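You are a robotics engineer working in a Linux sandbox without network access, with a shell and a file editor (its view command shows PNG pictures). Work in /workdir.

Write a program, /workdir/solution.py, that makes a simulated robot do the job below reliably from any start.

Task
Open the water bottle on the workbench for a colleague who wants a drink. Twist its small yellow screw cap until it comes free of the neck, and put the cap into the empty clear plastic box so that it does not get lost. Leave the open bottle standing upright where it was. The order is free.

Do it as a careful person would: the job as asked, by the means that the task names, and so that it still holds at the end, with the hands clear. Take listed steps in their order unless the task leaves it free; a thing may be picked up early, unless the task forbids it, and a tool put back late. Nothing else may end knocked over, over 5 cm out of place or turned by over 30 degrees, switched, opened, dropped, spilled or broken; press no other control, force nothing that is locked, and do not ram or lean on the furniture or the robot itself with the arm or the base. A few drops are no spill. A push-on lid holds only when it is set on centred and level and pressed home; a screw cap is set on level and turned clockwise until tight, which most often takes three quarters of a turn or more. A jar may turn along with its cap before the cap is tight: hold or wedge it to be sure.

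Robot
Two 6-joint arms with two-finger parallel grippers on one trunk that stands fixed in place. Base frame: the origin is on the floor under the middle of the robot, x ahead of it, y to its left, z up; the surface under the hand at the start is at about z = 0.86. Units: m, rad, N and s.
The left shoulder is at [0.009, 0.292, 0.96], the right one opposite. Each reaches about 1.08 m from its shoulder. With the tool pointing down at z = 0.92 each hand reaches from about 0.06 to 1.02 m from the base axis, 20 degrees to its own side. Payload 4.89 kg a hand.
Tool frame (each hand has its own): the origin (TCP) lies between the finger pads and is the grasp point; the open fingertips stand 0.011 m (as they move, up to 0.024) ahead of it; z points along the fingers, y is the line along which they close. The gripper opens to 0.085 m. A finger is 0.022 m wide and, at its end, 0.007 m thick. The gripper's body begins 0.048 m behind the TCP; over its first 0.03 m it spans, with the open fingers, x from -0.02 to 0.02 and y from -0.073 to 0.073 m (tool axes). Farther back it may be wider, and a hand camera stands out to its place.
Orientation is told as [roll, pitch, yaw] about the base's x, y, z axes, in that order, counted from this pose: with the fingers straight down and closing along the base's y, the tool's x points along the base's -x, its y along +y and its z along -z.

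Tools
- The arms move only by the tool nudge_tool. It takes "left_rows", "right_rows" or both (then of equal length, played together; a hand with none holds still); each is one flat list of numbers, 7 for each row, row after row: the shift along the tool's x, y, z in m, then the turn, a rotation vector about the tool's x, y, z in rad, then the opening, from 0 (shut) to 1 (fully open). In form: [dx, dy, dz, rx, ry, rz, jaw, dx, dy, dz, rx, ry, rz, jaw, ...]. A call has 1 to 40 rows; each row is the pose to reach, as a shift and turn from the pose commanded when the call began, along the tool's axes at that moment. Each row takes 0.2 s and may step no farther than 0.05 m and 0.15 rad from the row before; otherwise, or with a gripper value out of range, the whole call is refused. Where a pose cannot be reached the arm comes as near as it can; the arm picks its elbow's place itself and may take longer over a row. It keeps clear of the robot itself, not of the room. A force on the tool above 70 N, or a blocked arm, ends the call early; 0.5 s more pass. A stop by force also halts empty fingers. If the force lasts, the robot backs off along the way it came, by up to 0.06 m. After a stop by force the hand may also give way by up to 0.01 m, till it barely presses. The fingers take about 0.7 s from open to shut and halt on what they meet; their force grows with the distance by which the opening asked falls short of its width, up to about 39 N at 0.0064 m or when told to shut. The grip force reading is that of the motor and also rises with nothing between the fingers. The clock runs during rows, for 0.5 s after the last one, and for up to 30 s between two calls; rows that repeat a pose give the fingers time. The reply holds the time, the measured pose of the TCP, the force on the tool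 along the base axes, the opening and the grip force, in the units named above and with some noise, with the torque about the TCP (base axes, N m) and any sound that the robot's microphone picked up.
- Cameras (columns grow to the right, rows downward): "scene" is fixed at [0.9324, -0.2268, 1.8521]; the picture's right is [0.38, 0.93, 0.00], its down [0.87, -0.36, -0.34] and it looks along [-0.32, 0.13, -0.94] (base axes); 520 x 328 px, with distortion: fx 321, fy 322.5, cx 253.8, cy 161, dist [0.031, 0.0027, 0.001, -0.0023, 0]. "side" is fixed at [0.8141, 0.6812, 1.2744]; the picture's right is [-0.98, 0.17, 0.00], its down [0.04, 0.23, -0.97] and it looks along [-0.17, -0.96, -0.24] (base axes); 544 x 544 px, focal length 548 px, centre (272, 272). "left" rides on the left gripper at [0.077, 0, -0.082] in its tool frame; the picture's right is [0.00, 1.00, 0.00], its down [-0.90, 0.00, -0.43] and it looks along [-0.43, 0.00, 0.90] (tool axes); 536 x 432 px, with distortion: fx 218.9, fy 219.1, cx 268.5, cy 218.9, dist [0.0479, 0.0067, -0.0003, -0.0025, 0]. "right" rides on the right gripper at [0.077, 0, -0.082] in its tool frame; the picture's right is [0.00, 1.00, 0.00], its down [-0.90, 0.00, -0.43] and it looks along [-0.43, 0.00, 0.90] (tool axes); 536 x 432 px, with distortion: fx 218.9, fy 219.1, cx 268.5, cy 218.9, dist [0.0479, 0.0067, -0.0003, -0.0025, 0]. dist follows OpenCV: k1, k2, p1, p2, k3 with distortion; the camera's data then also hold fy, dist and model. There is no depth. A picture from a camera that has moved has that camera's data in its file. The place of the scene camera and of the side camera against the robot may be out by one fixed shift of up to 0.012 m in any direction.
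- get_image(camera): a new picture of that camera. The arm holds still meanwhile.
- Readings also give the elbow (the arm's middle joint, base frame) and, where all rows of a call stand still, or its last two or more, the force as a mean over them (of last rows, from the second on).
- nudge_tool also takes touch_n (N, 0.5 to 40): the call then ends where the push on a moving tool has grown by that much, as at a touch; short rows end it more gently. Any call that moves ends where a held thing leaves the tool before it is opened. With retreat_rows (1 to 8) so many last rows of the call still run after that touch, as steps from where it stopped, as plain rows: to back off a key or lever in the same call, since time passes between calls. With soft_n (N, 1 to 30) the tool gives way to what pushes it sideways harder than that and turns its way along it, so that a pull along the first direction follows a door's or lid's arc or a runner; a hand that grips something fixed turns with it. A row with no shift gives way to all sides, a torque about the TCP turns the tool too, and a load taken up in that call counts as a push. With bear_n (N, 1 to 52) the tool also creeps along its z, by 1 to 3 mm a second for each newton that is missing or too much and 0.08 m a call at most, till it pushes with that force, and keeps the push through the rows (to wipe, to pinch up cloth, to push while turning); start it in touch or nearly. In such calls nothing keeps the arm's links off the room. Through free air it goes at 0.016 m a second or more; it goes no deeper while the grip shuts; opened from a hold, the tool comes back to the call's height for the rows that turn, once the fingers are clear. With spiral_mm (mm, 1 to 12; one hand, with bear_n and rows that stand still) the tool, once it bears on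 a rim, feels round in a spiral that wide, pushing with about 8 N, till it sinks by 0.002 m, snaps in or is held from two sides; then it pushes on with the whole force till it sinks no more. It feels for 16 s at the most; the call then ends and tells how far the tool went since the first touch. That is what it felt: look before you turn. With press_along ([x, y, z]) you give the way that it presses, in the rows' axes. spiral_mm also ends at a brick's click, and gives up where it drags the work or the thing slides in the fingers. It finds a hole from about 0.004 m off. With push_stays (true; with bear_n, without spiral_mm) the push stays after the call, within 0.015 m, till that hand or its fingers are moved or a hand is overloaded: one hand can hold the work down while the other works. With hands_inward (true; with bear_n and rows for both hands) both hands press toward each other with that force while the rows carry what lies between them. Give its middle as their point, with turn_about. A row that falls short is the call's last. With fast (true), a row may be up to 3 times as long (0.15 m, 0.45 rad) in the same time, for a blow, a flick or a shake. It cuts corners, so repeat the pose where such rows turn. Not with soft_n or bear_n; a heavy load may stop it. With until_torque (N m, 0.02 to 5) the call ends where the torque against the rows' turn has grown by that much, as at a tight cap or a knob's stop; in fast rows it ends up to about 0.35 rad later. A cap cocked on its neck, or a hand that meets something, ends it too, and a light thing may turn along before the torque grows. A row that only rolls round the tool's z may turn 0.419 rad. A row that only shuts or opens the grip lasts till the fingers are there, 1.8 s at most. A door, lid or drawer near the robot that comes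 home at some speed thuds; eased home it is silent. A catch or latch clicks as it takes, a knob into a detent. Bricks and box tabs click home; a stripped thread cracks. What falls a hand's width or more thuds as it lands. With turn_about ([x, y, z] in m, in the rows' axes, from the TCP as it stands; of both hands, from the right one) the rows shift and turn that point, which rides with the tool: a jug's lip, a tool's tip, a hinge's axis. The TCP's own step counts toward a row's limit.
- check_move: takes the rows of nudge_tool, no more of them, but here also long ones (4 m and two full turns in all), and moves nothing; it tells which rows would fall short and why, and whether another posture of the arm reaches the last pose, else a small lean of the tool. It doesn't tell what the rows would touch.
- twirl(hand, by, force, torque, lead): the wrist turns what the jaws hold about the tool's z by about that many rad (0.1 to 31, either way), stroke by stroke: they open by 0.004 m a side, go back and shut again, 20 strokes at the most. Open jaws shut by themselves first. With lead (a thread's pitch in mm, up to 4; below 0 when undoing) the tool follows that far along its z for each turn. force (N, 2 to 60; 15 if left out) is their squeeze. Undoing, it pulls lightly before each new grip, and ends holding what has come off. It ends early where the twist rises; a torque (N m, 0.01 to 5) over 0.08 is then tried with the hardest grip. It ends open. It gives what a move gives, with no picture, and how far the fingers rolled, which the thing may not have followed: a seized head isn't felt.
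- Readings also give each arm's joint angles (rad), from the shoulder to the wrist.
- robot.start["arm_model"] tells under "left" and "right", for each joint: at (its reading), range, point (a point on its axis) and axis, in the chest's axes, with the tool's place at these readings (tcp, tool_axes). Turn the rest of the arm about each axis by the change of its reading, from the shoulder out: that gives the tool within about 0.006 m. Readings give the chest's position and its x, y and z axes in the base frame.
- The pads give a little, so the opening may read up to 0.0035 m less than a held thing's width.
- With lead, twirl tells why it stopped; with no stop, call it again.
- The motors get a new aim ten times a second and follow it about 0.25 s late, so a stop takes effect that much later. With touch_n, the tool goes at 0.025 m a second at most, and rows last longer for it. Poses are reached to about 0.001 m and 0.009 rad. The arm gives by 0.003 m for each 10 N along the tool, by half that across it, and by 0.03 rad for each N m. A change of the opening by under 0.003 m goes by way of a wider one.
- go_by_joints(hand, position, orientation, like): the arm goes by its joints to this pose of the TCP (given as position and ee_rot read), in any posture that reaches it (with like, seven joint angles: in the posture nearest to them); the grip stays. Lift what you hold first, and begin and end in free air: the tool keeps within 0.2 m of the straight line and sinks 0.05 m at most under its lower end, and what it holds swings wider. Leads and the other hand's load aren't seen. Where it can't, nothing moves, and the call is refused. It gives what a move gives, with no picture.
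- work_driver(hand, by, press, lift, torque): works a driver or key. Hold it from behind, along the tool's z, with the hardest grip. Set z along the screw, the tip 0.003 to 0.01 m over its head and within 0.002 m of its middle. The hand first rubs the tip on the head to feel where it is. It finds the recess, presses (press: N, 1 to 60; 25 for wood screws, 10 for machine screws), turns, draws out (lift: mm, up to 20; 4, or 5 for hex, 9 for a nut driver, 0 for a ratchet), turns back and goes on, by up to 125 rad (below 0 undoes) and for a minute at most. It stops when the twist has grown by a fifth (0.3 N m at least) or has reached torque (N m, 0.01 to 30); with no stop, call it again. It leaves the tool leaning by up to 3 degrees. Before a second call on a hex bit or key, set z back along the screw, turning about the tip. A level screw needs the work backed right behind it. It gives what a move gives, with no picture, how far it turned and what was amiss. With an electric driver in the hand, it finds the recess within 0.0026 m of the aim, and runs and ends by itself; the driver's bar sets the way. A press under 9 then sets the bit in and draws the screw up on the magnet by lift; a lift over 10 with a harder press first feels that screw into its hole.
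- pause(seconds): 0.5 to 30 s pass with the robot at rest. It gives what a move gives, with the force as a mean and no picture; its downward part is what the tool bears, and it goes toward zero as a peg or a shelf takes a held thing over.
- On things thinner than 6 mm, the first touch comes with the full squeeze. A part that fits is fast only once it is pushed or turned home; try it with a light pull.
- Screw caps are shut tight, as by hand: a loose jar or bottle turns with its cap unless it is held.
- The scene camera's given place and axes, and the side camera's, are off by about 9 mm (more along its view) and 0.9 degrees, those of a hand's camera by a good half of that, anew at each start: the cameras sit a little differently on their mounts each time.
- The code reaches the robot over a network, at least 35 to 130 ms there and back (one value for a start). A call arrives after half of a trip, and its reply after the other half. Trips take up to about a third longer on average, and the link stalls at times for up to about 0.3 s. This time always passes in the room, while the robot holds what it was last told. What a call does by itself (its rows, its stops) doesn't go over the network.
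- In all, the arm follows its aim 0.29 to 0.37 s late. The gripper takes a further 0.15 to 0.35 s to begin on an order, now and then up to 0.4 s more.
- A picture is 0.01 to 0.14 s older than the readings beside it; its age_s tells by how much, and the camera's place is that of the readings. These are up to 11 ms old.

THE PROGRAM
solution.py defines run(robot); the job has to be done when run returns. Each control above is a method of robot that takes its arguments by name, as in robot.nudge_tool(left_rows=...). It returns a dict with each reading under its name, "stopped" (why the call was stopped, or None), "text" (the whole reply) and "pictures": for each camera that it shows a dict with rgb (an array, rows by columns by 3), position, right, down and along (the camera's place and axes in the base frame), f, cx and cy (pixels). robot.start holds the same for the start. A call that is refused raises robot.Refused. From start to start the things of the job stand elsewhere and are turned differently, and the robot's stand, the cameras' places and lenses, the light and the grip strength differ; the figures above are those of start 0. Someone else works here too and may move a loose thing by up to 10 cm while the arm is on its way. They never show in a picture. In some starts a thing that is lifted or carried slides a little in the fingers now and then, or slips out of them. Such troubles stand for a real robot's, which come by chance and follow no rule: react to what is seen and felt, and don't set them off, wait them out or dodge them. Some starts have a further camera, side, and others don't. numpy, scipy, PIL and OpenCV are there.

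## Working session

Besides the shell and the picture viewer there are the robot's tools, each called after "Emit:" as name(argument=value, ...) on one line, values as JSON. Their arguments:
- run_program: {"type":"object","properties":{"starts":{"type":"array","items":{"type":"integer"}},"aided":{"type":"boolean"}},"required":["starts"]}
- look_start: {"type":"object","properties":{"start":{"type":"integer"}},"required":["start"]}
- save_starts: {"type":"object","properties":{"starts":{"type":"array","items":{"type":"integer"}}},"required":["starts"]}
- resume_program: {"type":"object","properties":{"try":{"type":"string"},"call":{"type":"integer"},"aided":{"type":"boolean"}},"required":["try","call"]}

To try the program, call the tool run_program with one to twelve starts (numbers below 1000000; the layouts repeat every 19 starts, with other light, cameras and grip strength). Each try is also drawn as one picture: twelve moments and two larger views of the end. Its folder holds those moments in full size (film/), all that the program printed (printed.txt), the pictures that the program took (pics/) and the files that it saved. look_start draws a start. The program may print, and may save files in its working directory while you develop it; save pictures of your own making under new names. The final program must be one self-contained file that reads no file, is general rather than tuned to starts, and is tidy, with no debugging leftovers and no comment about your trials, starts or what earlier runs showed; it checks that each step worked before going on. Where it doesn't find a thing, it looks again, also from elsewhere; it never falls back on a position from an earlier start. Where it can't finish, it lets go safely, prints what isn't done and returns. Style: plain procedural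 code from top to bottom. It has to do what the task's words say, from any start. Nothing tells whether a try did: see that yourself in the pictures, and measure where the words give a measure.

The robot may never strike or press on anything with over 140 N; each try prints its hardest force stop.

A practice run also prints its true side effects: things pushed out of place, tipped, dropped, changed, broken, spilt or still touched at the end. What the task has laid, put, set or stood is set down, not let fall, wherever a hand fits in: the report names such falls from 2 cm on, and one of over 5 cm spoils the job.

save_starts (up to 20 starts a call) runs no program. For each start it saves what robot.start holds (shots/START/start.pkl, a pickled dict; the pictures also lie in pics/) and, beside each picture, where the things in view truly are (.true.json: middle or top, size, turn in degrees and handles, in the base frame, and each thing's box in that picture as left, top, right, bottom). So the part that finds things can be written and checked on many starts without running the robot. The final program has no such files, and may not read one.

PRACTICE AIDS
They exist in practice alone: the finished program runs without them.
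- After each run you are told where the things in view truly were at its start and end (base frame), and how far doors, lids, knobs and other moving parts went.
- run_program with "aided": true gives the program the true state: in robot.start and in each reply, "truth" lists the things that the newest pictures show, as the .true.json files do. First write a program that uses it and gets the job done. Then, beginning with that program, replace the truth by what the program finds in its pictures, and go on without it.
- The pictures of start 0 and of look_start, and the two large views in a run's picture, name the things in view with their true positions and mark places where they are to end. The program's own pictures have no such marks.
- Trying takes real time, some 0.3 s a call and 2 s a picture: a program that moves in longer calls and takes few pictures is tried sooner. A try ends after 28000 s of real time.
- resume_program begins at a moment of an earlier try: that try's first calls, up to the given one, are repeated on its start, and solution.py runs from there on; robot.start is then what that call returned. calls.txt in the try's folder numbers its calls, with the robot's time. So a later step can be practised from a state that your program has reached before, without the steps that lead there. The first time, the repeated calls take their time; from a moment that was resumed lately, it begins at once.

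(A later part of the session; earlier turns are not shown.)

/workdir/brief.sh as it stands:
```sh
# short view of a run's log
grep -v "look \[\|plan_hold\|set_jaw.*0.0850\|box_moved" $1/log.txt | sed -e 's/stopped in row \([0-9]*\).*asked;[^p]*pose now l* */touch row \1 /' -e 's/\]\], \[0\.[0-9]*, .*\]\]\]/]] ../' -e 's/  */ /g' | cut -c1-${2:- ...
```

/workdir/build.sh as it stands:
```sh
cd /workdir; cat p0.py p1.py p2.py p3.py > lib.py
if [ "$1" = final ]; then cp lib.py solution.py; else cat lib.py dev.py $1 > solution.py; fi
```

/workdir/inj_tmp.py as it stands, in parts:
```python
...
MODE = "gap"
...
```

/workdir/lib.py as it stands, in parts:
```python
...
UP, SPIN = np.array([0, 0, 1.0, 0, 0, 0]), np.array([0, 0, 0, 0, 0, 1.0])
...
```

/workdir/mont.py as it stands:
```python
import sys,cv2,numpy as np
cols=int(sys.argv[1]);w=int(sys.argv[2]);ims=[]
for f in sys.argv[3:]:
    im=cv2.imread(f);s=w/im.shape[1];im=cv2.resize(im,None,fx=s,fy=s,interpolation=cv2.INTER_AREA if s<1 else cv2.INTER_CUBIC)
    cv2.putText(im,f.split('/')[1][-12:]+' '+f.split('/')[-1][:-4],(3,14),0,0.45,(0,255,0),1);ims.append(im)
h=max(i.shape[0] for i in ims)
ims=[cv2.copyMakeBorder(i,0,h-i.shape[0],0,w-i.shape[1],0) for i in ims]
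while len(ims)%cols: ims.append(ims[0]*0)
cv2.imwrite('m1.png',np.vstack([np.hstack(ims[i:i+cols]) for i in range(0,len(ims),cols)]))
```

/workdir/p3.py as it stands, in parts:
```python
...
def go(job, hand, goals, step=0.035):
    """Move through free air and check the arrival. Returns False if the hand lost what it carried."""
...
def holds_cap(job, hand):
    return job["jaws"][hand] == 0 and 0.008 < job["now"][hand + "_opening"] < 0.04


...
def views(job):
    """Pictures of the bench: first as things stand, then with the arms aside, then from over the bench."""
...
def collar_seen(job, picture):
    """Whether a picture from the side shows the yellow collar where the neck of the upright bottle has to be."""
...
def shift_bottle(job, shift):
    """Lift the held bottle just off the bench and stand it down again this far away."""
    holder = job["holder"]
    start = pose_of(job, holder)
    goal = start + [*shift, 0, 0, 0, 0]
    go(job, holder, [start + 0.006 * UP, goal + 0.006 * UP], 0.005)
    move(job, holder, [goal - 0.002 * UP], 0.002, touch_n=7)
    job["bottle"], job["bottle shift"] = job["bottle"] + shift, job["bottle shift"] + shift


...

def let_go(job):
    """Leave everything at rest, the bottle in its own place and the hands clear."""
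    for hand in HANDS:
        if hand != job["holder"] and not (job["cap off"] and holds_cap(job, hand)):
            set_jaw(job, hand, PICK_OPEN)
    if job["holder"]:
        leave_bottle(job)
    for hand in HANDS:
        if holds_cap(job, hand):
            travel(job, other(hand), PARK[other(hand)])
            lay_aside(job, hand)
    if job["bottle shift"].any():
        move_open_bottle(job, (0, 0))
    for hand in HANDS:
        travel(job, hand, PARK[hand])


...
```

View /workdir/runs/025_start17/film.png

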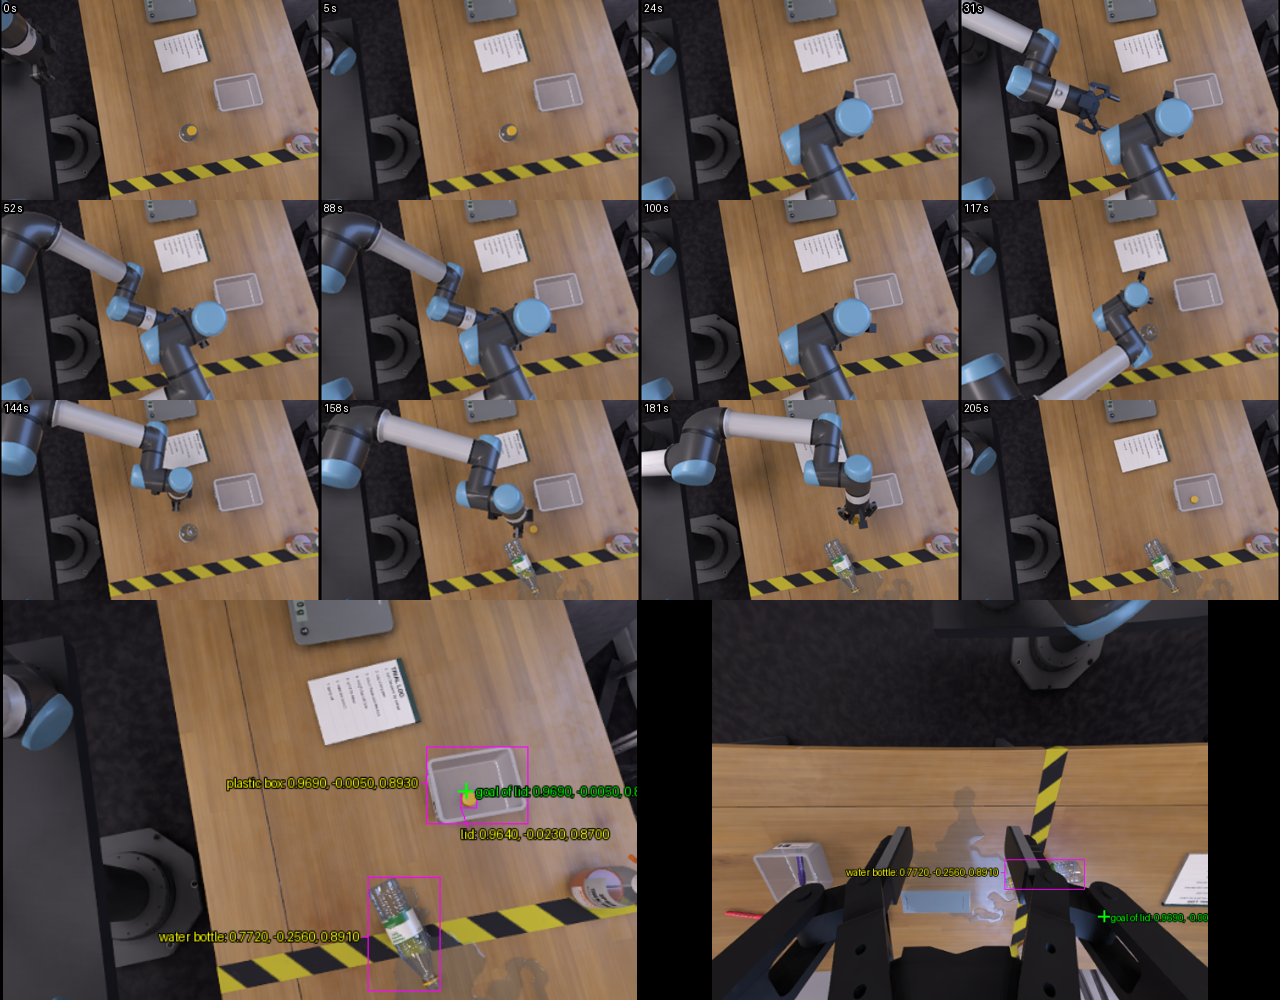

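```bash
cd /workdir && for s in 1 2 12 13 14 31 32 33 11; do echo == $s; sh brief.sh runs/025_start$s 150 | grep -B2 -A5 "> shift_bottle" | grep -v "leave_bottle\|shift_bottle -> \|^--"; done; grep -n "" runs/025_start13/calls.txt | sed -n 58,80p | cut -c1-200; ls runs/025_start13/pics | grep -c side
```

```text
== 1
t=125.2 set_jaw [right, 0] -> 0.0590 pos [0.6849, -0.0139, 0.9719] F [-0.1, -0.2, 2.4] open 0.059
> shift_bottle [[-0.0291 -0.0071]]
t=127.8 move [right] -> None pos [0.6549, -0.0196, 0.9779] F [0.2, 0.2, -4.7] open 0.059
t=129.7 move [right] {'touch_n': 7} -> None pos [0.6564, -0.0217, 0.9719] F [-0.1, 0.6, 2.3] open 0.059
t=132.6 set_jaw [right, 0.0670] -> 0.0666 pos [0.6566, -0.0216, 0.972] F [-0.2, -0.2, 0.5] open 0.0666
t=136.2 move [right] -> None pos [0.588, -0.0574, 1.0064] F [0.1, 0.3, -0.5] open 0.0853
t=211.8 set_jaw [right, 0] -> 0.0591 pos [0.6553, -0.0205, 0.9728] F [-0.1, 0.1, 3.1] open 0.0591
> shift_bottle [[0.0291 0.0071]]
t=214.4 move [right] -> None pos [0.6844, -0.0137, 0.9779] F [0.1, -0.2, -4.8] open 0.0591
t=216.2 move [right] {'touch_n': 7} -> None pos [0.6847, -0.0132, 0.9727] F [0.6, -0.5, 1.6] open 0.0591
t=218.3 set_jaw [right, 0.0670] -> 0.0675 pos [0.6849, -0.0131, 0.9728] F [0.2, 0.1, 0.0] open 0.0675
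t=221.9 move [right] -> None pos [0.6187, -0.0479, 1.0067] F [0.3, 0.1, 0.3] open 0.0851
== 2
t=128.5 set_jaw [right, 0] -> 0.0583 pos [0.5408, -0.1969, 0.9724] F [-0.2, -0.3, 2.5] open 0.0583
> shift_bottle [[ 0.0083 -0.0182]]
t=130.6 move [right] -> None pos [0.5495, -0.2163, 0.9763] F [0.3, 0.5, -4.6] open 0.0583
t=131.7 move [right] -> None pos [0.5502, -0.2148, 0.9782] F [-0.7, -0.7, -4.5] open 0.0583
t=133.3 move [right] {'touch_n': 7} -> None pos [0.5481, -0.2146, 0.9723] F [-0.7, -1.2, -1.1] open 0.0583
t=134.6 set_jaw [right, 0.0670] -> 0.0668 pos [0.5479, -0.2145, 0.9716] F [0.4, -0.2, 0.2] open 0.0668
t=194.6 set_jaw [right, 0] -> 0.0582 pos [0.549, -0.2157, 0.9717] F [0.1, 0.2, 3.7] open 0.0582
> shift_bottle [[-0.0083 0.0182]]
t=196.6 move [right] -> None pos [0.5426, -0.1981, 0.9776] F [-1.1, -0.1, -4.0] open 0.0582
t=198.5 move [right] {'touch_n': 7} -> None pos [0.5401, -0.1974, 0.9717] F [0.9, 0.9, 2.0] open 0.0582
t=200.2 set_jaw [right, 0.0670] -> 0.0668 pos [0.5402, -0.1975, 0.9718] F [-0.3, -0.3, -1.0] open 0.0668
t=203.6 move [right] -> None pos [0.4628, -0.1922, 1.0067] F [-0.2, -0.1, 0.6] open 0.0847
== 12
t=120.7 set_jaw [left, 0] -> 0.0597 pos [0.5743, -0.0694, 0.9727] F [-1.1, 1.2, 3.3] open 0.0597
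> shift_bottle [[-0.0108 -0.0168]]
t=123.1 move [left] -> None pos [0.564, -0.0868, 0.9778] F [0.3, 0.7, -3.9] open 0.0597
t=124.8 move [left] {'touch_n': 7} -> None pos [0.5634, -0.0858, 0.9725] F [0.2, 1.1, 1.5] open 0.0597
t=127.0 set_jaw [left, 0.0670] -> 0.0672 pos [0.5635, -0.0859, 0.9726] F [0.4, -0.5, 0.4] open 0.0672
t=130.4 move [left] -> None pos [0.4961, -0.0497, 1.0069] F [-0.5, -0.4, -0.1] open 0.0851
t=187.6 set_jaw [left, 0] -> 0.0598 pos [0.5638, -0.0869, 0.9723] F [-0.8, 1.3, 3.1] open 0.0598
> shift_bottle [[0.0108 0.0168]]
t=189.9 move [left] -> None pos [0.5744, -0.0707, 0.9777] F [-0.5, -0.4, -3.3] open 0.0598
t=191.7 move [left] {'touch_n': 7} -> None pos [0.5746, -0.0699, 0.9725] F [-0.2, 0.1, 0.4] open 0.0598
t=193.4 set_jaw [left, 0.0670] -> 0.0668 pos [0.5747, -0.07, 0.9726] F [0.1, 1.0, 0.4] open 0.0668
t=197.1 move [left] -> None pos [0.5074, -0.0335, 1.0061] F [-0.5, 0.1, -0.3] open 0.0847
== 13
t=136.7 set_jaw [left, 0] -> 0.0591 pos [0.5755, -0.1579, 0.9712] F [-1.4, -0.4, 3.7] open 0.0591
> shift_bottle [[-0.0305 0.074 ]]
t=141.2 move [left] -> None pos [0.5452, -0.0841, 0.9775] F [0.6, -2.4, 3.0] open 0.058
t=142.7 move [left] {'touch_n': 7} -> touch row 4 i pos [0.5453, -0.0842, 0.9775] F [0.0, -0.4, -2.7] open 0.058
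t=144.0 set_jaw [left, 0.0670] -> 0.0680 pos [0.5459, -0.0854, 0.9777] F [-0.1, -0.1, -0.4] open 0.068
t=147.4 move [left] -> None pos [0.4916, -0.0492, 1.0092] F [0.5, 1.2, -0.4] open 0.0854
t=214.7 set_jaw [left, 0] -> 0.0581 pos [0.5448, -0.0841, 0.9725] F [-0.4, -0.1, 2.3] open 0.0581
> shift_bottle [[ 0.0305 -0.074 ]]
t=219.3 move [left] -> None pos [0.5769, -0.1582, 0.979] F [-0.8, 2.5, 2.8] open 0.0581
t=220.8 move [left] {'touch_n': 7} -> touch row 5 i pos [0.5758, -0.1578, 0.9785] F [0.6, 0.9, -1.4] open 0.0581
t=222.2 set_jaw [left, 0.0670] -> 0.0677 pos [0.5758, -0.1577, 0.9786] F [0.3, 0.4, 0.5] open 0.0677
t=225.5 move [left] -> None pos [0.5222, -0.1235, 1.0071] F [0.3, -0.7, -0.3] open 0.0852
== 14
t=132.3 set_jaw [left, 0] -> 0.0593 pos [0.5345, -0.1222, 0.9714] F [0.1, -0.3, -0.4] open 0.0593
> shift_bottle [[-0.0351 -0.0192]]
t=135.3 move [left] -> None pos [0.4976, -0.1423, 0.9772] F [0.2, -0.7, -4.4] open 0.0584
t=136.5 move [left] -> None pos [0.5001, -0.1411, 0.9776] F [-0.2, 0.5, -3.3] open 0.0584
t=138.4 move [left] {'touch_n': 7} -> touch row 6 i pos [0.5007, -0.1406, 0.9719] F [1.2, -0.7, -2.9] open 0.0584
t=139.8 set_jaw [left, 0.0670] -> 0.0670 pos [0.5007, -0.1406, 0.9719] F [-0.3, 0.1, 0.3] open 0.067
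t=206.6 set_jaw [left, 0] -> 0.0584 pos [0.5023, -0.1416, 0.9731] F [0.4, -0.6, 0.0] open 0.0584
> shift_bottle [[0.0351 0.0192]]
t=209.8 move [left] -> None pos [0.537, -0.1235, 0.9791] F [0.6, 0.2, -4.1] open 0.0584
t=212.1 move [left] {'touch_n': 7} -> touch row 6 i pos [0.5375, -0.1213, 0.9734] F [0.1, -1.1, -1.9] open 0.0584
t=213.5 set_jaw [left, 0.0670] -> 0.0668 pos [0.5375, -0.1214, 0.9734] F [-0.2, -1.0, 0.5] open 0.0668
t=217.1 move [left] -> None pos [0.4775, -0.0789, 1.0073] F [-0.4, 0.1, -0.2] open 0.0847
== 31
t=118.6 set_jaw [right, 0] -> 0.0600 pos [0.5745, -0.073, 0.9709] F [-0.3, -0.7, 2.0] open 0.06
> shift_bottle [[-0.0109 -0.0168]]
t=120.7 move [right] -> None pos [0.5651, -0.0905, 0.9769] F [-0.3, -1.3, -3.7] open 0.06
t=122.5 move [right] {'touch_n': 7} -> None pos [0.5626, -0.0896, 0.971] F [-0.9, -0.1, 2.4] open 0.06
t=124.6 set_jaw [right, 0.0670] -> 0.0674 pos [0.5628, -0.0896, 0.9711] F [-0.3, 0.3, -0.1] open 0.0674
t=128.1 move [right] -> None pos [0.4933, -0.1284, 1.0053] F [0.1, -0.1, 0.3] open 0.0852
t=195.5 set_jaw [right, 0] -> 0.0599 pos [0.5624, -0.0901, 0.9727] F [0.3, -0.6, 2.9] open 0.0599
> shift_bottle [[0.0109 0.0168]]
t=197.5 move [right] -> None pos [0.5748, -0.0731, 0.9778] F [0.0, -0.1, -4.1] open 0.0599
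t=199.1 move [right] {'touch_n': 7} -> None pos [0.5726, -0.0726, 0.9728] F [0.7, -2.1, 2.4] open 0.0599
t=201.2 set_jaw [right, 0.0670] -> 0.0673 pos [0.5727, -0.0726, 0.9729] F [-0.6, -0.9, 0.2] open 0.0673
t=204.5 move [right] -> None pos [0.5067, -0.1104, 1.0049] F [-0.4, 0.3, 0.1] open 0.0852
== 32
t=130.1 set_jaw [left, 0] -> 0.0587 pos [0.575, -0.158, 0.9723] F [-0.3, 0.8, 2.2] open 0.0587
> shift_bottle [[-0.06 0.0019]]
t=133.9 move [left] -> None pos [0.5151, -0.1569, 0.9768] F [0.1, 0.4, -4.5] open 0.0587
t=135.9 move [left] {'touch_n': 7} -> touch row 5 i pos [0.5143, -0.156, 0.9724] F [0.2, 0.5, -2.7] open 0.0587
t=137.3 set_jaw [left, 0.0670] -> 0.0671 pos [0.5143, -0.156, 0.9725] F [0.6, 1.2, -0.3] open 0.0671
t=141.0 move [left] -> None pos [0.4523, -0.1151, 1.007] F [0.2, -0.3, 0.0] open 0.0852
t=205.0 set_jaw [left, 0] -> 0.0589 pos [0.5165, -0.1561, 0.9715] F [-1.0, 0.1, 3.3] open 0.0589
> shift_bottle [[ 0.06 -0.0019]]
t=208.8 move [left] -> None pos [0.5774, -0.1577, 0.9758] F [0.0, 0.3, -3.1] open 0.0589
t=210.5 move [left] {'touch_n': 7} -> None pos [0.5763, -0.1589, 0.9715] F [0.5, -0.3, 2.0] open 0.0589
t=212.7 set_jaw [left, 0.0670] -> 0.0674 pos [0.5765, -0.159, 0.9716] F [0.5, 0.8, -0.1] open 0.0674
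t=216.3 move [left] -> None pos [0.5097, -0.1154, 1.0055] F [0.5, 0.0, 0.4] open 0.0855
== 33
t=134.4 set_jaw [right, 0] -> 0.0599 pos [0.5336, -0.1241, 0.9724] F [-1.8, -1.8, 3.2] open 0.0599
> shift_bottle [[-0.0478 0.0148]]
t=138.0 move [right] -> None pos [0.4874, -0.109, 0.9788] F [1.0, -0.6, -3.5] open 0.0599
t=140.4 move [right] {'touch_n': 7} -> touch row 6 pos [0.4855, -0.1098, 0.9723] F [-0.2, 0.0, -2.1] open 0.0599
t=142.0 set_jaw [right, 0.0670] -> 0.0672 pos [0.4855, -0.1098, 0.9723] F [0.9, 0.5, 0.1] open 0.0672
t=145.6 move [right] -> None pos [0.4101, -0.1253, 1.0091] F [-0.4, 0.2, 0.5] open 0.0849
t=214.3 set_jaw [right, 0] -> 0.0602 pos [0.4854, -0.1085, 0.9725] F [-0.6, -0.7, 3.3] open 0.0602
> shift_bottle [[ 0.0478 -0.0148]]
t=217.7 move [right] -> None pos [0.5325, -0.1252, 0.9778] F [-0.4, 0.2, -4.1] open 0.0596
t=218.9 move [right] -> None pos [0.5337, -0.1229, 0.9779] F [-0.5, -0.3, -3.6] open 0.0596
t=220.7 move [right] {'touch_n': 7} -> None pos [0.5341, -0.1229, 0.9723] F [0.4, -0.2, 1.6] open 0.0596
t=222.9 set_jaw [right, 0.0670] -> 0.0670 pos [0.5342, -0.1228, 0.9724] F [-0.5, -0.3, 0.4] open 0.067
== 11
t=126.7 set_jaw [left, 0] -> 0.0596 pos [0.5622, -0.1206, 0.9718] F [-0.6, 0.6, -0.1] open 0.0596
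> shift_bottle [[-0.0168 0.0109]]
t=129.1 move [left] -> None pos [0.5448, -0.1109, 0.9776] F [-1.0, 0.2, -3.2] open 0.0596
t=130.8 move [left] {'touch_n': 7} -> None pos [0.5453, -0.109, 0.9717] F [-1.4, 0.3, 0.7] open 0.0596
t=133.4 set_jaw [left, 0.0670] -> 0.0671 pos [0.5455, -0.1091, 0.9718] F [0.5, 0.9, -0.3] open 0.0671
t=136.9 move [left] -> None pos [0.4786, -0.067, 1.0062] F [0.2, 0.9, -0.1] open 0.085
t=207.3 set_jaw [left, 0] -> 0.0596 pos [0.5457, -0.1096, 0.9723] F [-0.2, -0.5, -0.2] open 0.0596
> shift_bottle [[ 0.0168 -0.0109]]
t=209.7 move [left] -> None pos [0.5625, -0.1201, 0.98] F [-2.4, 2.3, 5.7] open 0.0596
t=211.1 move [left] {'touch_n': 7} -> touch row 4 i pos [0.5628, -0.1206, 0.9801] F [-1.4, 1.6, 1.5] open 0.0596
t=213.1 set_jaw [left, 0.0670] -> 0.0671 pos [0.5642, -0.1211, 0.9799] F [0.5, 0.1, 0.5] open 0.0671
t=216.3 move [left] -> None pos [0.5128, -0.0885, 1.0073] F [-0.3, -0.7, 0.5] open 0.0852
58:58 129.3 s get_image
59:59 132.1 s nudge_tool
60:60 133.3 s nudge_tool
61:61 134.4 s nudge_tool
62:62 136.7 s nudge_tool
63:63 141.2 s nudge_tool
64:64 142.7 s nudge_tool
65:65 144.0 s nudge_tool
66:66 145.4 s nudge_tool
67:67 147.4 s nudge_tool
68:68 147.4 s get_image
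69:69 149.8 s nudge_tool
70:70 151.0 s nudge_tool
71:71 155.7 s nudge_tool
72:72 156.9 s nudge_tool
73:73 158.0 s nudge_tool
74:74 161.9 s nudge_tool
75:75 163.1 s nudge_tool
76:76 163.2 s get_image
77:77 164.8 s nudge_tool
78:78 164.9 s get_image
79:79 166.3 s nudge_tool
80:80 171.6 s nudge_tool
2
```

```bash
cd /workdir && python3 - <<'E'
def sub(f, a, b):
    s=open(f).read(); assert s.count(a)==1,(f,a,s.count(a)); open(f,'w').write(s.replace(a,b))
sub('p3.py','''    go(job, holder, [start + 0.006 * UP, goal + 0.006 * UP], 0.005)
''','''    go(job, holder, [start + 0.012 * UP], 0.003)
    go(job, holder, [goal + 0.012 * UP], 0.004)
''')
sub('p3.py','''        let_go(job)
    except (Trouble, robot.Refused) as trouble:
        print(f"Not done: the hands''','''        let_go(job)
        if job["cap off"] and job["bottle stands"]:
            job["bottle stands"] = any(collar_seen(job, picture) for picture in views(job))
    except (Trouble, robot.Refused) as trouble:
        print(f"Not done: the hands''')
# injection: drop beside the bottle straight after it is opened, while the hand is still high
s=open('inj_spot.py').read()
s+='''
if MODE == "gap":
    _inject, put_in_box, _ob = put_in_box, _pib, open_bottle
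    def open_bottle(job):
        hand = _ob(job)
        if not _done and holds_cap(job, hand):
            _inject(job, hand)
        return hand
'''
open('inj_spot.py','w').write(s)
E
sed s/MODEX/gap/ inj_spot.py > inj_tmp.py; sh build.sh inj_tmp.py
```

```text
(no output)
```

Emit:
run_program(starts=[0,17,19,36,13,11,30,32,9,5])

```text
start 0: the program ran to its end; ended at 292 s after 128 calls; force stops 0; side effects: none; picture: runs/026_start0/film.png
truly, at the start (base frame, m): water bottle middle [0.841, -0.179, 0.966], turned -14.0 degrees; lid middle [0.841, -0.179, 1.07], turned -14.0 degrees; plastic box middle [0.913, -0.017, 0.893], turned -30.0 degrees
truly, at the end (base frame, m): water bottle middle [0.841, -0.18, 0.966], turned -13.0 degrees; lid middle [0.916, -0.016, 0.87], turned -103.0 degrees; plastic box middle [0.913, -0.017, 0.893], turned -30.0 degrees; notepad middle [0.75, 0.23, 0.864], turned -87.0 degrees
truly, parts that move: spray trigger turns from 0 (shut) to 17 (open) degrees: -0 at the start, -0 to -0 on the way, -0 at the end; kitchen scale tare button slides from 0 (shut) to 2 (open) mm: -0 at the start, -0 to -0 on the way, -0 at the end
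INJECT gap 0.05447864554920575 [ 0.8626 -0.13    1.1162  0.2867  0.0883  2.751 ]
The bottle stands open and its cap lies in the box.

start 17: the program ran to its end; ended at 246 s after 121 calls; force stops 0; side effects: none; picture: runs/026_start17/film.png
truly, at the start (base frame, m): water bottle middle [0.736, -0.122, 0.966], turned -114.0 degrees; lid middle [0.736, -0.122, 1.07], turned -114.0 degrees; plastic box middle [0.969, -0.004, 0.893], turned -91.0 degrees
truly, at the end (base frame, m): water bottle middle [0.734, -0.122, 0.966], turned -113.0 degrees; lid middle [0.963, -0.019, 0.87], turned -103.0 degrees; plastic box middle [0.968, -0.004, 0.893], turned -92.0 degrees
truly, parts that move: spray trigger turns from 0 (shut) to 17 (open) degrees: -0 at the start, -0 to -0 on the way, -0 at the end
INJECT gap 0.05437526563821848 [ 0.7837 -0.0975  1.1365  0.0029 -0.0009  2.852 ]
The bottle stands open and its cap lies in the box.

start 19: the program ran to its end; ended at 281 s after 130 calls; force stops 0; side effects: none; picture: runs/026_start19/film.png
truly, at the start (base frame, m): water bottle middle [0.841, -0.179, 0.966], turned -13.0 degrees; lid middle [0.841, -0.179, 1.07], turned -14.0 degrees; plastic box middle [0.913, -0.017, 0.893], turned -30.0 degrees
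truly, at the end (base frame, m): water bottle middle [0.843, -0.181, 0.966], turned -13.0 degrees; lid middle [0.918, -0.013, 0.87], turned -66.0 degrees; plastic box middle [0.914, -0.015, 0.893], turned -30.0 degrees; notepad middle [0.75, 0.23, 0.864], turned -87.0 degrees
truly, parts that move: spray trigger turns from 0 (shut) to 17 (open) degrees: -0 at the start, -0 to -0 on the way, -0 at the end; kitchen scale tare button slides from 0 (shut) to 2 (open) mm: -0 at the start, -0 to -0 on the way, -0 at the end
INJECT gap 0.0601908290118829 [ 0.8658 -0.1247  1.1167  0.2867  0.0883  2.754 ]
The bottle stands open and its cap lies in the box.

start 36: the program ran to its end; ended at 284 s after 136 calls; force stops 0; side effects: none; picture: runs/026_start36/film.png
truly, at the start (base frame, m): water bottle middle [0.736, -0.122, 0.966], turned -114.0 degrees; lid middle [0.736, -0.122, 1.07], turned -114.0 degrees; plastic box middle [0.969, -0.004, 0.893], turned -91.0 degrees
truly, at the end (base frame, m): water bottle middle [0.735, -0.122, 0.966], turned -111.0 degrees; lid middle [1.015, -0.026, 0.87], turned 34.0 degrees; plastic box middle [0.963, -0.006, 0.893], turned -91.0 degrees
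truly, parts that move: spray trigger turns from 0 (shut) to 17 (open) degrees: -0 at the start, -0 to -0 on the way, -0 at the end; kitchen scale tare button slides from 0 (shut) to 2 (open) mm: -0 at the start, -0 to -0 on the way, -0 at the end
INJECT gap 0.061605211665622384 [ 0.787  -0.088   1.1358  0.0006  0.0019  2.845 ]
The bottle stands open and its cap lies in the box.

start 13: the program ran to its end; ended at 239 s after 115 calls; force stops 0; side effects: none; picture: runs/026_start13/film.png
truly, at the start (base frame, m): water bottle middle [0.579, -0.16, 0.966], turned -42.0 degrees; lid middle [0.579, -0.16, 1.07], turned -42.0 degrees; plastic box middle [0.746, -0.162, 0.893], turned -86.0 degrees
truly, at the end (base frame, m): water bottle middle [0.58, -0.163, 0.966], turned -47.0 degrees; lid middle [0.747, -0.161, 0.87], turned 46.0 degrees; plastic box middle [0.746, -0.162, 0.893], turned -86.0 degrees
INJECT gap 0.05820978765196065 [ 0.6367 -0.1605  1.1346 -0.001   0.0035  2.845 ]
The bottle stands open and its cap lies in the box.

start 11: the program ran to its end; ended at 147 s after 70 calls; force stops 0; side effects: none; picture: runs/026_start11/film.png
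truly, at the start (base frame, m): water bottle middle [0.566, -0.123, 0.966], turned -98.0 degrees; lid middle [0.566, -0.123, 1.07], turned -98.0 degrees; plastic box middle [0.805, -0.185, 0.893], turned 53.0 degrees
truly, at the end (base frame, m): water bottle middle [0.566, -0.124, 0.966], turned -99.0 degrees; lid middle [0.789, -0.191, 0.87], turned 80.0 degrees; plastic box middle [0.805, -0.185, 0.893], turned 53.0 degrees
truly, parts that move: spray trigger turns from 0 (shut) to 17 (open) degrees: -0 at the start, -0 to -0 on the way, -0 at the end
INJECT gap 0.05693226850339404 [ 0.6207 -0.1374  1.136  -0.0012  0.0126  2.916 ]
The bottle stands open and its cap lies in the box.

start 30: the program ran to its end; ended at 147 s after 74 calls; force stops 0; side effects: none; picture: runs/026_start30/film.png
truly, at the start (base frame, m): water bottle middle [0.566, -0.123, 0.966], turned -98.0 degrees; lid middle [0.566, -0.123, 1.07], turned -98.0 degrees; plastic box middle [0.805, -0.185, 0.893], turned 53.0 degrees
truly, at the end (base frame, m): water bottle middle [0.566, -0.123, 0.966], turned -98.0 degrees; lid middle [0.821, -0.18, 0.87], turned 171.0 degrees; plastic box middle [0.805, -0.185, 0.893], turned 53.0 degrees
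truly, parts that move: spray trigger turns from 0 (shut) to 17 (open) degrees: -0 at the start, -0 to -0 on the way, -0 at the end
INJECT gap 0.052827959349239915 [ 0.617  -0.1367  1.1367 -0.0057  0.0065  2.911 ]
The bottle stands open and its cap lies in the box.

start 32: the program ran to its end; ended at 230 s after 107 calls; force stops 0; side effects: none; picture: runs/026_start32/film.png
truly, at the start (base frame, m): water bottle middle [0.579, -0.16, 0.966], turned -42.0 degrees; lid middle [0.579, -0.16, 1.07], turned -42.0 degrees; plastic box middle [0.746, -0.162, 0.893], turned -86.0 degrees
truly, at the end (base frame, m): water bottle middle [0.579, -0.161, 0.966], turned -43.0 degrees; lid middle [0.743, -0.156, 0.87], turned 54.0 degrees; plastic box middle [0.746, -0.162, 0.893], turned -86.0 degrees
INJECT gap 0.057640060683442365 [ 0.6366 -0.1606  1.1363  0.0012  0.0038  2.845 ]
The bottle stands open and its cap lies in the box.

start 9: the program ran to its end; ended at 145 s after 71 calls; force stops 0; side effects: none; picture: runs/026_start9/film.png
truly, at the start (base frame, m): water bottle middle [0.518, 0.186, 0.966], turned 38.0 degrees; lid middle [0.518, 0.186, 1.07], turned 38.0 degrees; plastic box middle [0.611, -0.056, 0.893], turned -55.0 degrees; kitchen scale tare button middle [0.657, 0.408, 0.879], slid to -0.0 (shut 0.0, open 0.002)
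truly, at the end (base frame, m): water bottle middle [0.518, 0.186, 0.966], turned 38.0 degrees; lid middle [0.628, -0.066, 0.87], turned 53.0 degrees; plastic box middle [0.611, -0.056, 0.893], turned -55.0 degrees
truly, parts that move: kitchen scale tare button slides from 0 (shut) to 2 (open) mm: -0 at the start, -0 to -0 on the way, -0 at the end; spray trigger turns from 0 (shut) to 17 (open) degrees: -0 at the start, -0 to -0 on the way, -0 at the end
INJECT gap 0.061423886770679434 [ 0.5412  0.1279  1.1373 -0.0042 -0.0016  2.398 ]
The bottle stands open and its cap lies in the box.

start 5: the program ran to its end; ended at 231 s after 111 calls; force stops 0; side effects: none; picture: runs/026_start5/film.png
truly, at the start (base frame, m): water bottle middle [0.598, -0.128, 0.966], turned 23.0 degrees; lid middle [0.598, -0.128, 1.07], turned 22.0 degrees; plastic box middle [0.935, 0.03, 0.893], turned -81.0 degrees
truly, at the end (base frame, m): water bottle middle [0.598, -0.13, 0.966], turned 22.0 degrees; lid middle [0.952, 0.021, 0.87], turned 89.0 degrees; plastic box middle [0.935, 0.03, 0.893], turned -81.0 degrees
truly, parts that move: spray trigger turns from 0 (shut) to 17 (open) degrees: -0 at the start, -0 to -0 on the way, -0 at the end
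INJECT gap 0.05988140657077608 [ 0.6529 -0.103   1.1362 -0.0028 -0.0035  1.998 ]
The bottle stands open and its cap lies in the box.
```

```bash
cd /workdir && for s in 0 17 19 36 13 32 5; do echo == $s; sh brief.sh runs/026_start$s 130 | grep -A5 "> shift_bottle" | grep "move"; done; for s in 0 17 19 36 13 11 30 32 9 5; do echo -n "$s: "; grep -A12 "let_go -> " runs/026_start$s/log.txt | grep -o "look \[[a-z]*\]\|collar_seen.*\|move" | tr '\n' ' '; echo; done; echo; sh brief.sh runs/026_start36 190 | grep -v cap_sightings | grep -A60 "make_room -> "
```

```text
== 0
t=131.8 move [left] -> None pos [0.8369, -0.1787, 0.9828] F [0.3, -0.7, -3.9] open 0.0583
t=135.7 move [left] -> None pos [0.8301, -0.238, 0.9832] F [-0.3, -0.3, -5.2] open 0.0583
t=138.1 move [left] {'touch_n': 7} -> None pos [0.8294, -0.2375, 0.9714] F [0.6, -0.5, 1.5] open 0.0583
t=261.2 move [left] -> None pos [0.8295, -0.2376, 0.984] F [1.3, -0.4, -3.2] open 0.058
t=265.4 move [left] -> None pos [0.8353, -0.1772, 0.9837] F [0.3, -0.3, -4.9] open 0.058
t=267.8 move [left] {'touch_n': 7} -> None pos [0.8367, -0.1777, 0.9722] F [1.3, -1.1, 2.2] open 0.058
== 17
t=137.3 move [left] -> None pos [0.7333, -0.1205, 0.9847] F [-0.4, 0.5, -4.0] open 0.0596
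t=139.8 move [left] -> None pos [0.7225, -0.1514, 0.9839] F [0.6, 0.3, -3.2] open 0.0596
t=141.0 move [left] -> None pos [0.7234, -0.1486, 0.9852] F [0.8, 0.0, -4.6] open 0.0596
t=143.5 move [left] {'touch_n': 7} -> None pos [0.7215, -0.1483, 0.973] F [0.2, -0.9, 0.6] open 0.0596
t=222.0 move [left] -> None pos [0.7247, -0.1496, 0.9839] F [-0.8, 0.1, -3.2] open 0.0598
t=224.5 move [left] -> None pos [0.7311, -0.1207, 0.9841] F [-0.7, 0.4, -4.5] open 0.0598
t=227.5 move [left] {'touch_n': 7} -> touch row 9 i pos [0.7313, -0.1197, 0.9721] F [0.2, -0.9, -1.8] open 0.0598
== 19
t=131.6 move [left] -> None pos [0.8379, -0.179, 0.9828] F [-0.4, 0.6, -4.5] open 0.0579
t=135.2 move [left] -> None pos [0.823, -0.2274, 0.9859] F [0.8, 1.8, 0.6] open 0.0585
t=136.6 move [left] {'touch_n': 7} -> touch row 4 i pos [0.8235, -0.2272, 0.9856] F [1.5, 0.3, -0.4] open 0.0585
t=252.8 move [left] -> None pos [0.8264, -0.2267, 0.9847] F [-0.5, 1.3, -4.4] open 0.0578
t=256.4 move [left] -> None pos [0.8377, -0.1772, 0.9846] F [-0.4, -0.7, -5.0] open 0.0578
t=258.7 move [left] {'touch_n': 7} -> None pos [0.8379, -0.1784, 0.973] F [-0.6, -0.5, -0.8] open 0.0578
== 36
t=135.3 move [left] -> None pos [0.7322, -0.1205, 0.9833] F [-0.1, 0.0, -3.5] open 0.0589
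t=137.9 move [left] -> None pos [0.7066, -0.1319, 0.9836] F [0.0, -0.1, -4.1] open 0.0589
t=140.2 move [left] {'touch_n': 7} -> None pos [0.7066, -0.1343, 0.9716] F [-0.5, -0.3, 0.9] open 0.0589
t=258.8 move [left] -> None pos [0.7059, -0.1332, 0.9854] F [-1.3, -1.7, 4.0] open 0.0591
t=259.9 move [left] -> None pos [0.7049, -0.1336, 0.9851] F [1.1, -2.1, 6.5] open 0.0591
t=262.5 move [left] -> None pos [0.7297, -0.1196, 0.9856] F [-5.5, -2.5, 11.4] open 0.0591
t=263.6 move [left] -> None pos [0.7307, -0.1199, 0.9853] F [-7.0, -1.1, 14.3] open 0.0591
t=265.0 move [left] {'touch_n': 7} -> touch row 4 i pos [0.7321, -0.1206, 0.9857] F [0.0, -1.7, 0.2] open 0.0591
== 13
t=132.2 move [left] -> None pos [0.5757, -0.158, 0.9842] F [-0.5, 1.0, -3.7] open 0.0588
t=135.1 move [left] -> None pos [0.5414, -0.1378, 0.9842] F [-0.6, -0.1, -4.1] open 0.0588
t=137.5 move [left] {'touch_n': 7} -> None pos [0.5408, -0.1384, 0.9737] F [0.5, -0.7, -1.8] open 0.0588
t=220.9 move [left] -> None pos [0.5405, -0.1381, 0.9829] F [0.3, 0.2, -3.3] open 0.0584
t=224.0 move [left] -> None pos [0.5751, -0.1595, 0.9848] F [-1.1, 0.0, -4.2] open 0.0582
t=225.5 move [left] {'touch_n': 7} -> touch row 4 i pos [0.5755, -0.1596, 0.9834] F [-0.4, -0.6, -2.6] open 0.0582
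== 32
t=130.1 move [left] -> None pos [0.5757, -0.1571, 0.9835] F [-0.3, -0.8, -5.3] open 0.0588
t=134.2 move [left] -> None pos [0.5158, -0.1543, 0.9834] F [-0.3, 0.7, -2.8] open 0.0588
t=137.0 move [left] {'touch_n': 7} -> touch row 8 i pos [0.5153, -0.1543, 0.9716] F [0.3, 0.3, -3.1] open 0.0588
t=209.0 move [left] -> None pos [0.5155, -0.1551, 0.9827] F [-0.5, -0.4, -3.3] open 0.059
t=213.2 move [left] -> None pos [0.5759, -0.158, 0.9839] F [0.5, -0.4, -3.0] open 0.059
t=215.8 move [left] {'touch_n': 7} -> None pos [0.5755, -0.159, 0.9717] F [1.2, 0.4, 1.4] open 0.059
== 5
t=123.1 move [right] -> None pos [0.5962, -0.1281, 0.9833] F [-0.2, -0.3, -4.4] open 0.0593
t=125.2 move [right] -> None pos [0.5772, -0.1341, 0.9836] F [0.9, -0.7, -4.2] open 0.0593
t=128.2 move [right] {'touch_n': 7} -> touch row 9 pos [0.5761, -0.1352, 0.9718] F [0.6, -0.6, -2.3] open 0.0593
t=213.3 move [right] -> None pos [0.5773, -0.1353, 0.9834] F [0.3, 0.0, -2.8] open 0.0596
t=215.2 move [right] -> None pos [0.5934, -0.1292, 0.9842] F [0.0, 0.0, -4.3] open 0.0596
t=217.8 move [right] {'touch_n': 7} -> touch row 8 pos [0.5953, -0.1304, 0.9729] F [0.2, -0.1, -4.1] open 0.0596
0: 
17: 
19: 
36: 
13: 
11: 
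30: 
32: 
9: 
5: 

t=155.2 make_room -> None 
> pick_up [[ 0.7867 -0.0965 0.86 ], True]
t=157.9 set_jaw [right, 0.0580] -> 0.0580 pos [0.3803, -0.5009, 1.2701] F [0.1, 0.0, 0.2] open 0.058
t=164.6 move [right] -> None pos [0.7954, -0.0919, 0.9892] F [-0.2, -0.1, -0.8] open 0.058
t=164.6 box_sighting -> [0.2086, [ 0.9185 -0.0328 2.5918]] 
t=164.6 loose_caps -> [[0.9409, [ 0.7866 -0.0936 0.86 ]] .. 
> grip_lying_cap [right, [ 0.7883 -0.093 0.8883 -0.164 -0.0597 -0.3665]]
t=166.2 move [right] -> None pos [0.7974, -0.0911, 0.9883] F [-0.5, -0.4, 0.2] open 0.058
t=171.5 move [right] {'touch_n': 4} -> touch row 23 pos [0.7886, -0.0938, 0.8844] F [-0.2, 0.1, 1.7] open 0.058
t=172.6 move [right] -> None pos [0.7887, -0.0929, 0.8897] F [-0.3, 0.2, -0.3] open 0.058
t=174.1 set_jaw [right, 0] -> 0.0317 pos [0.7886, -0.0929, 0.8896] F [-0.5, 0.0, 0.0] open 0.0317
t=176.4 move [right] -> None pos [0.7963, -0.0894, 0.9879] F [-0.9, 0.4, -0.6] open 0.0317
t=176.4 grip_lying_cap -> None 
t=176.4 pick_up -> right 
t=176.4 box_sighting -> [0.8704, [0.959 0.0247 1.5184]] 
> lay_aside [right]
t=181.3 move [right] -> None pos [0.6732, 0.0941, 0.9884] F [0.9, -0.2, 0.2] open 0.0317
t=186.3 move [right] {'touch_n': 4} -> touch row 21 pos [0.6701, 0.0917, 0.8913] F [-0.2, 0.5, 0.3] open 0.0317
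t=187.6 set_jaw [right, 0.0440] -> 0.0441 pos [0.6701, 0.0917, 0.8913] F [0.0, 0.3, -0.2] open 0.0441
t=189.9 move [right] -> None pos [0.6725, 0.0935, 0.9873] F [-0.1, 0.7, 0.7] open 0.0441
t=189.9 set_down -> True 
t=189.9 lay_aside -> None 
> find_loose_cap [right, []]
t=189.9 loose_caps -> [[0.9456, [0.6693 0.0924 0.86 ]]] 
t=189.9 box_sighting -> [0.3210, [0.8874 0.0468 1.8675]] 
t=189.9 find_loose_cap -> [[0.6693 0.0924 0.86 ], True] 
> pick_up [[0.6693 0.0924 0.86 ], True]
t=197.0 move [right] -> None pos [0.3777, -0.498, 1.2695] F [0.4, 0.2, -0.3] open 0.0441
t=198.1 move [right] -> None pos [0.381, -0.5003, 1.2706] F [-0.1, 0.6, 0.8] open 0.0441
t=199.7 set_jaw [left, 0.0580] -> 0.0582 pos [0.381, 0.5006, 1.2694] F [0.1, 0.2, 0.5] open 0.0582
t=204.1 move [left] -> None pos [0.6691, 0.0922, 0.9856] F [-0.8, -0.4, -0.4] open 0.0582
t=204.1 box_sighting -> [0.2461, [0.8098 0.063 1.3788]] 
t=204.1 loose_caps -> [[0.9745, [0.6708 0.091 0.86 ]] .. 
> grip_lying_cap [left, [ 0.6708 0.091 0.886 0. 0. -0.2318]]
t=205.6 move [left] -> None pos [0.671, 0.0913, 0.9866] F [0.4, -0.1, -0.3] open 0.0582
t=210.9 move [left] {'touch_n': 4} -> touch row 24 pos [0.6701, 0.091, 0.8793] F [-0.5, -1.5, 0.4] open 0.0585
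t=212.1 move [left] -> None pos [0.6711, 0.0911, 0.8847] F [0.6, 0.2, 0.6] open 0.0582
t=213.6 set_jaw [left, 0] -> 0.0310 pos [0.6712, 0.0912, 0.8845] F [0.0, 0.1, -0.4] open 0.031
t=215.9 move [left] -> None pos [0.6709, 0.0902, 0.986] F [-0.4, 0.9, 0.3] open 0.031
t=215.9 grip_lying_cap -> None 
t=215.9 pick_up -> left 
t=215.9 box_sighting -> [1.0000, [0.959 0.0247 1.5446]] 
> put_in_box [left]
t=223.8 move [left] -> None pos [0.955, 0.0244, 0.9903] F [0.6, -0.3, 0.5] open 0.031
t=223.8 box_sighting -> [0.8774, [ 0.9735 -0.0001 1.5446]] 
t=226.3 move [left] -> None pos [0.9746, -0.0073, 0.9903] F [0.5, 0.4, -0.3] open 0.031
t=226.3 box_sighting -> [0.7745, [ 0.9736 -0.0021 1.5446]] 
t=231.7 move [left] {'touch_n': 4} -> touch row 22 pos [1.0028, -0.0174, 0.8961] F [0.4, -0.2, 0.2] open 0.031
t=233.0 set_jaw [left, 0.0440] -> 0.0441 pos [1.0025, -0.0178, 0.8976] F [0.1, -0.4, 2.5] open 0.0441
t=235.3 move [left] -> None pos [0.9728, -0.0067, 0.9886] F [-0.5, 0.1, 0.2] open 0.0441
t=236.4 move [left] -> None pos [0.9739, -0.0066, 0.9906] F [0.3, 0.2, 0.5] open 0.0441
t=236.4 set_down -> True 
t=236.4 put_in_box -> True 
> find_loose_cap [left, []]
t=236.4 loose_caps -> [[0.9139, [ 1.0175 -0.0232 0.86 ]]] 
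t=236.4 box_sighting -> [0.7758, [ 0.9673 -0.0063 1.5446]] 
t=236.4 find_loose_cap -> [[ 1.0175 -0.0232 0.86 ], True] 
> let_go []
t=238.2 set_jaw [left, 0.0580] -> 0.0580 pos [0.9739, -0.0066, 0.9906] F [-0.2, -0.4, -0.1] open 0.058
t=239.6 set_jaw [right, 0.0580] -> 0.0579 pos [0.3807, -0.5008, 1.2702] F [0.3, 1.0, -0.2] open 0.0579
> move_open_bottle [[0, 0]]
```

```bash
cd /workdir && tail -5 runs/026_start36/log.txt | cut -c1-200; tail -4 runs/026_start36/calls.txt; tail -22 p3.py; grep -n "def views" -A14 p3.py; sed -n 1,40p dev.py | grep -n "_wrap(_n"
```

```text
t=278.6 collar_seen   -> False 
t=282.5 move [left]  -> None  pos [0.4969, 0.0988, 1.2997] F [-0.2, -1.0, 0.2] open 0.0851
t=283.6 move [left]  -> None  pos [0.4998, 0.1, 1.3003] F [-0.4, 0.2, 0.5] open 0.0851
t=283.6 look [left]  -> pic 
t=283.6 collar_seen   -> True 
133 279.2 s get_image
134 282.5 s nudge_tool
135 283.6 s nudge_tool
136 283.8 s get_image
def run(robot):
    job = {"robot": robot, "now": robot.start, "arms": {hand: arm_sizes(robot.start, hand) for hand in HANDS},
           "jaws": {hand: FULL_OPEN for hand in HANDS}, "camera shift": {hand: np.zeros(3) for hand in HANDS},
           "bottle": None, "bottle shift": np.zeros(2), "box": None, "holder": None, "hold": None,
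           "cap off": False, "cap in box": False, "bottle stands": True}
    try:
        find_bottle(job)
        find_box(job)
        stow_cap(job, open_bottle(job))
        job["cap in box"] = True
    except (Trouble, robot.Refused) as trouble:
        print(f"Stopped: {trouble}.")
    try:
        let_go(job)
        if job["cap off"] and job["bottle stands"]:
            job["bottle stands"] = any(collar_seen(job, picture) for picture in views(job))
    except (Trouble, robot.Refused) as trouble:
        print(f"Not done: the hands are not clear ({trouble}).")
    checks = {"the bottle is not open": job["cap off"], "the cap is not in the box": job["cap in box"],
              "the bottle was not seen standing in its place": job["bottle stands"] and not job["bottle shift"].any()}
    undone = [text for text, done in checks.items() if not done]
    print(f"Not done: {'; '.join(undone)}." if undone else "The bottle stands open and its cap lies in the box.")
88:def views(job):
89-    """Pictures of the bench: first as things stand, then with the arms aside, then from over the bench."""
90-    for camera in ("scene", *HANDS):
91-        yield look(job, camera)
92-    for hand in HANDS:
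93-        travel(job, hand, PARK[hand])
94-    yield look(job, "scene")
95-    for hand, side in zip(HANDS, (1, -1)):
96-        for x, z, lean, yaw in [(0.5, 1.3, 0, 0)] + [(0.72, 1.25, 0.3, turn) for turn in (0, 1.6, -1.6)]:
97-            travel(job, hand, np.array([x, 0.1 * side, z, lean, 0, yaw * side]))
98-            yield look(job, hand)
99-        travel(job, hand, PARK[hand])
100-
101-
102-def find_bottle(job, refuted=()):
28:for _n in "move set_jaw look cap_sightings box_sighting choose_twister plan_hold collar_seen gauge_camera gauge_cap box_moved set_down loose_caps".split(): globals()[_n] = _wrap(_n, globals()[_n], False)
29:for _n in "make_room move_open_bottle find_bottle find_box take_hold shift_bottle grip_lying_cap leave_bottle unscrew pick_up lay_aside put_in_box find_loose_cap let_go".split(): globals()[_n] = _wrap(_n, globals()[_n], True)
```

```bash
cd /workdir && for s in 0 17 19 36 13 11 30 32 9 5; do echo -n "$s: "; sed -n '/let_go  *->/,$p' runs/026_start$s/log.txt | awk '{print $2=="look"?$3:($2=="collar_seen"?$NF:$2)}' | tr '\n' ' '; echo; done; ls runs/026_start36/pics/*.png | tail -5; python3 mont.py 3 536 $(ls runs/026_start36/pics/*.png | tail -5) $(ls runs/026_start13/pics/*.png | tail -1)
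```

```text
0: let_go [scene] False [left] False [right] False [scene] False move [left] False move move [left] True 
17: let_go [scene] False [left] False [right] False [scene] False move move [left] True 
19: let_go [scene] False [left] False [right] False [scene] False move move [left] False move [left] True 
36: let_go [scene] False [left] False [right] False [scene] False move move [left] True 
13: let_go [scene] False [left] False [right] True 
11: let_go [scene] False [left] False [right] True 
30: let_go [scene] False [left] False [right] True 
32: let_go [scene] False [left] False [right] True 
9: let_go [scene] False [left] True 
5: let_go [scene] False [left] False [right] True 
runs/026_start36/pics/158_scene.png
runs/026_start36/pics/159_left.png
runs/026_start36/pics/160_right.png
runs/026_start36/pics/161_scene.png
runs/026_start36/pics/164_left.png
```

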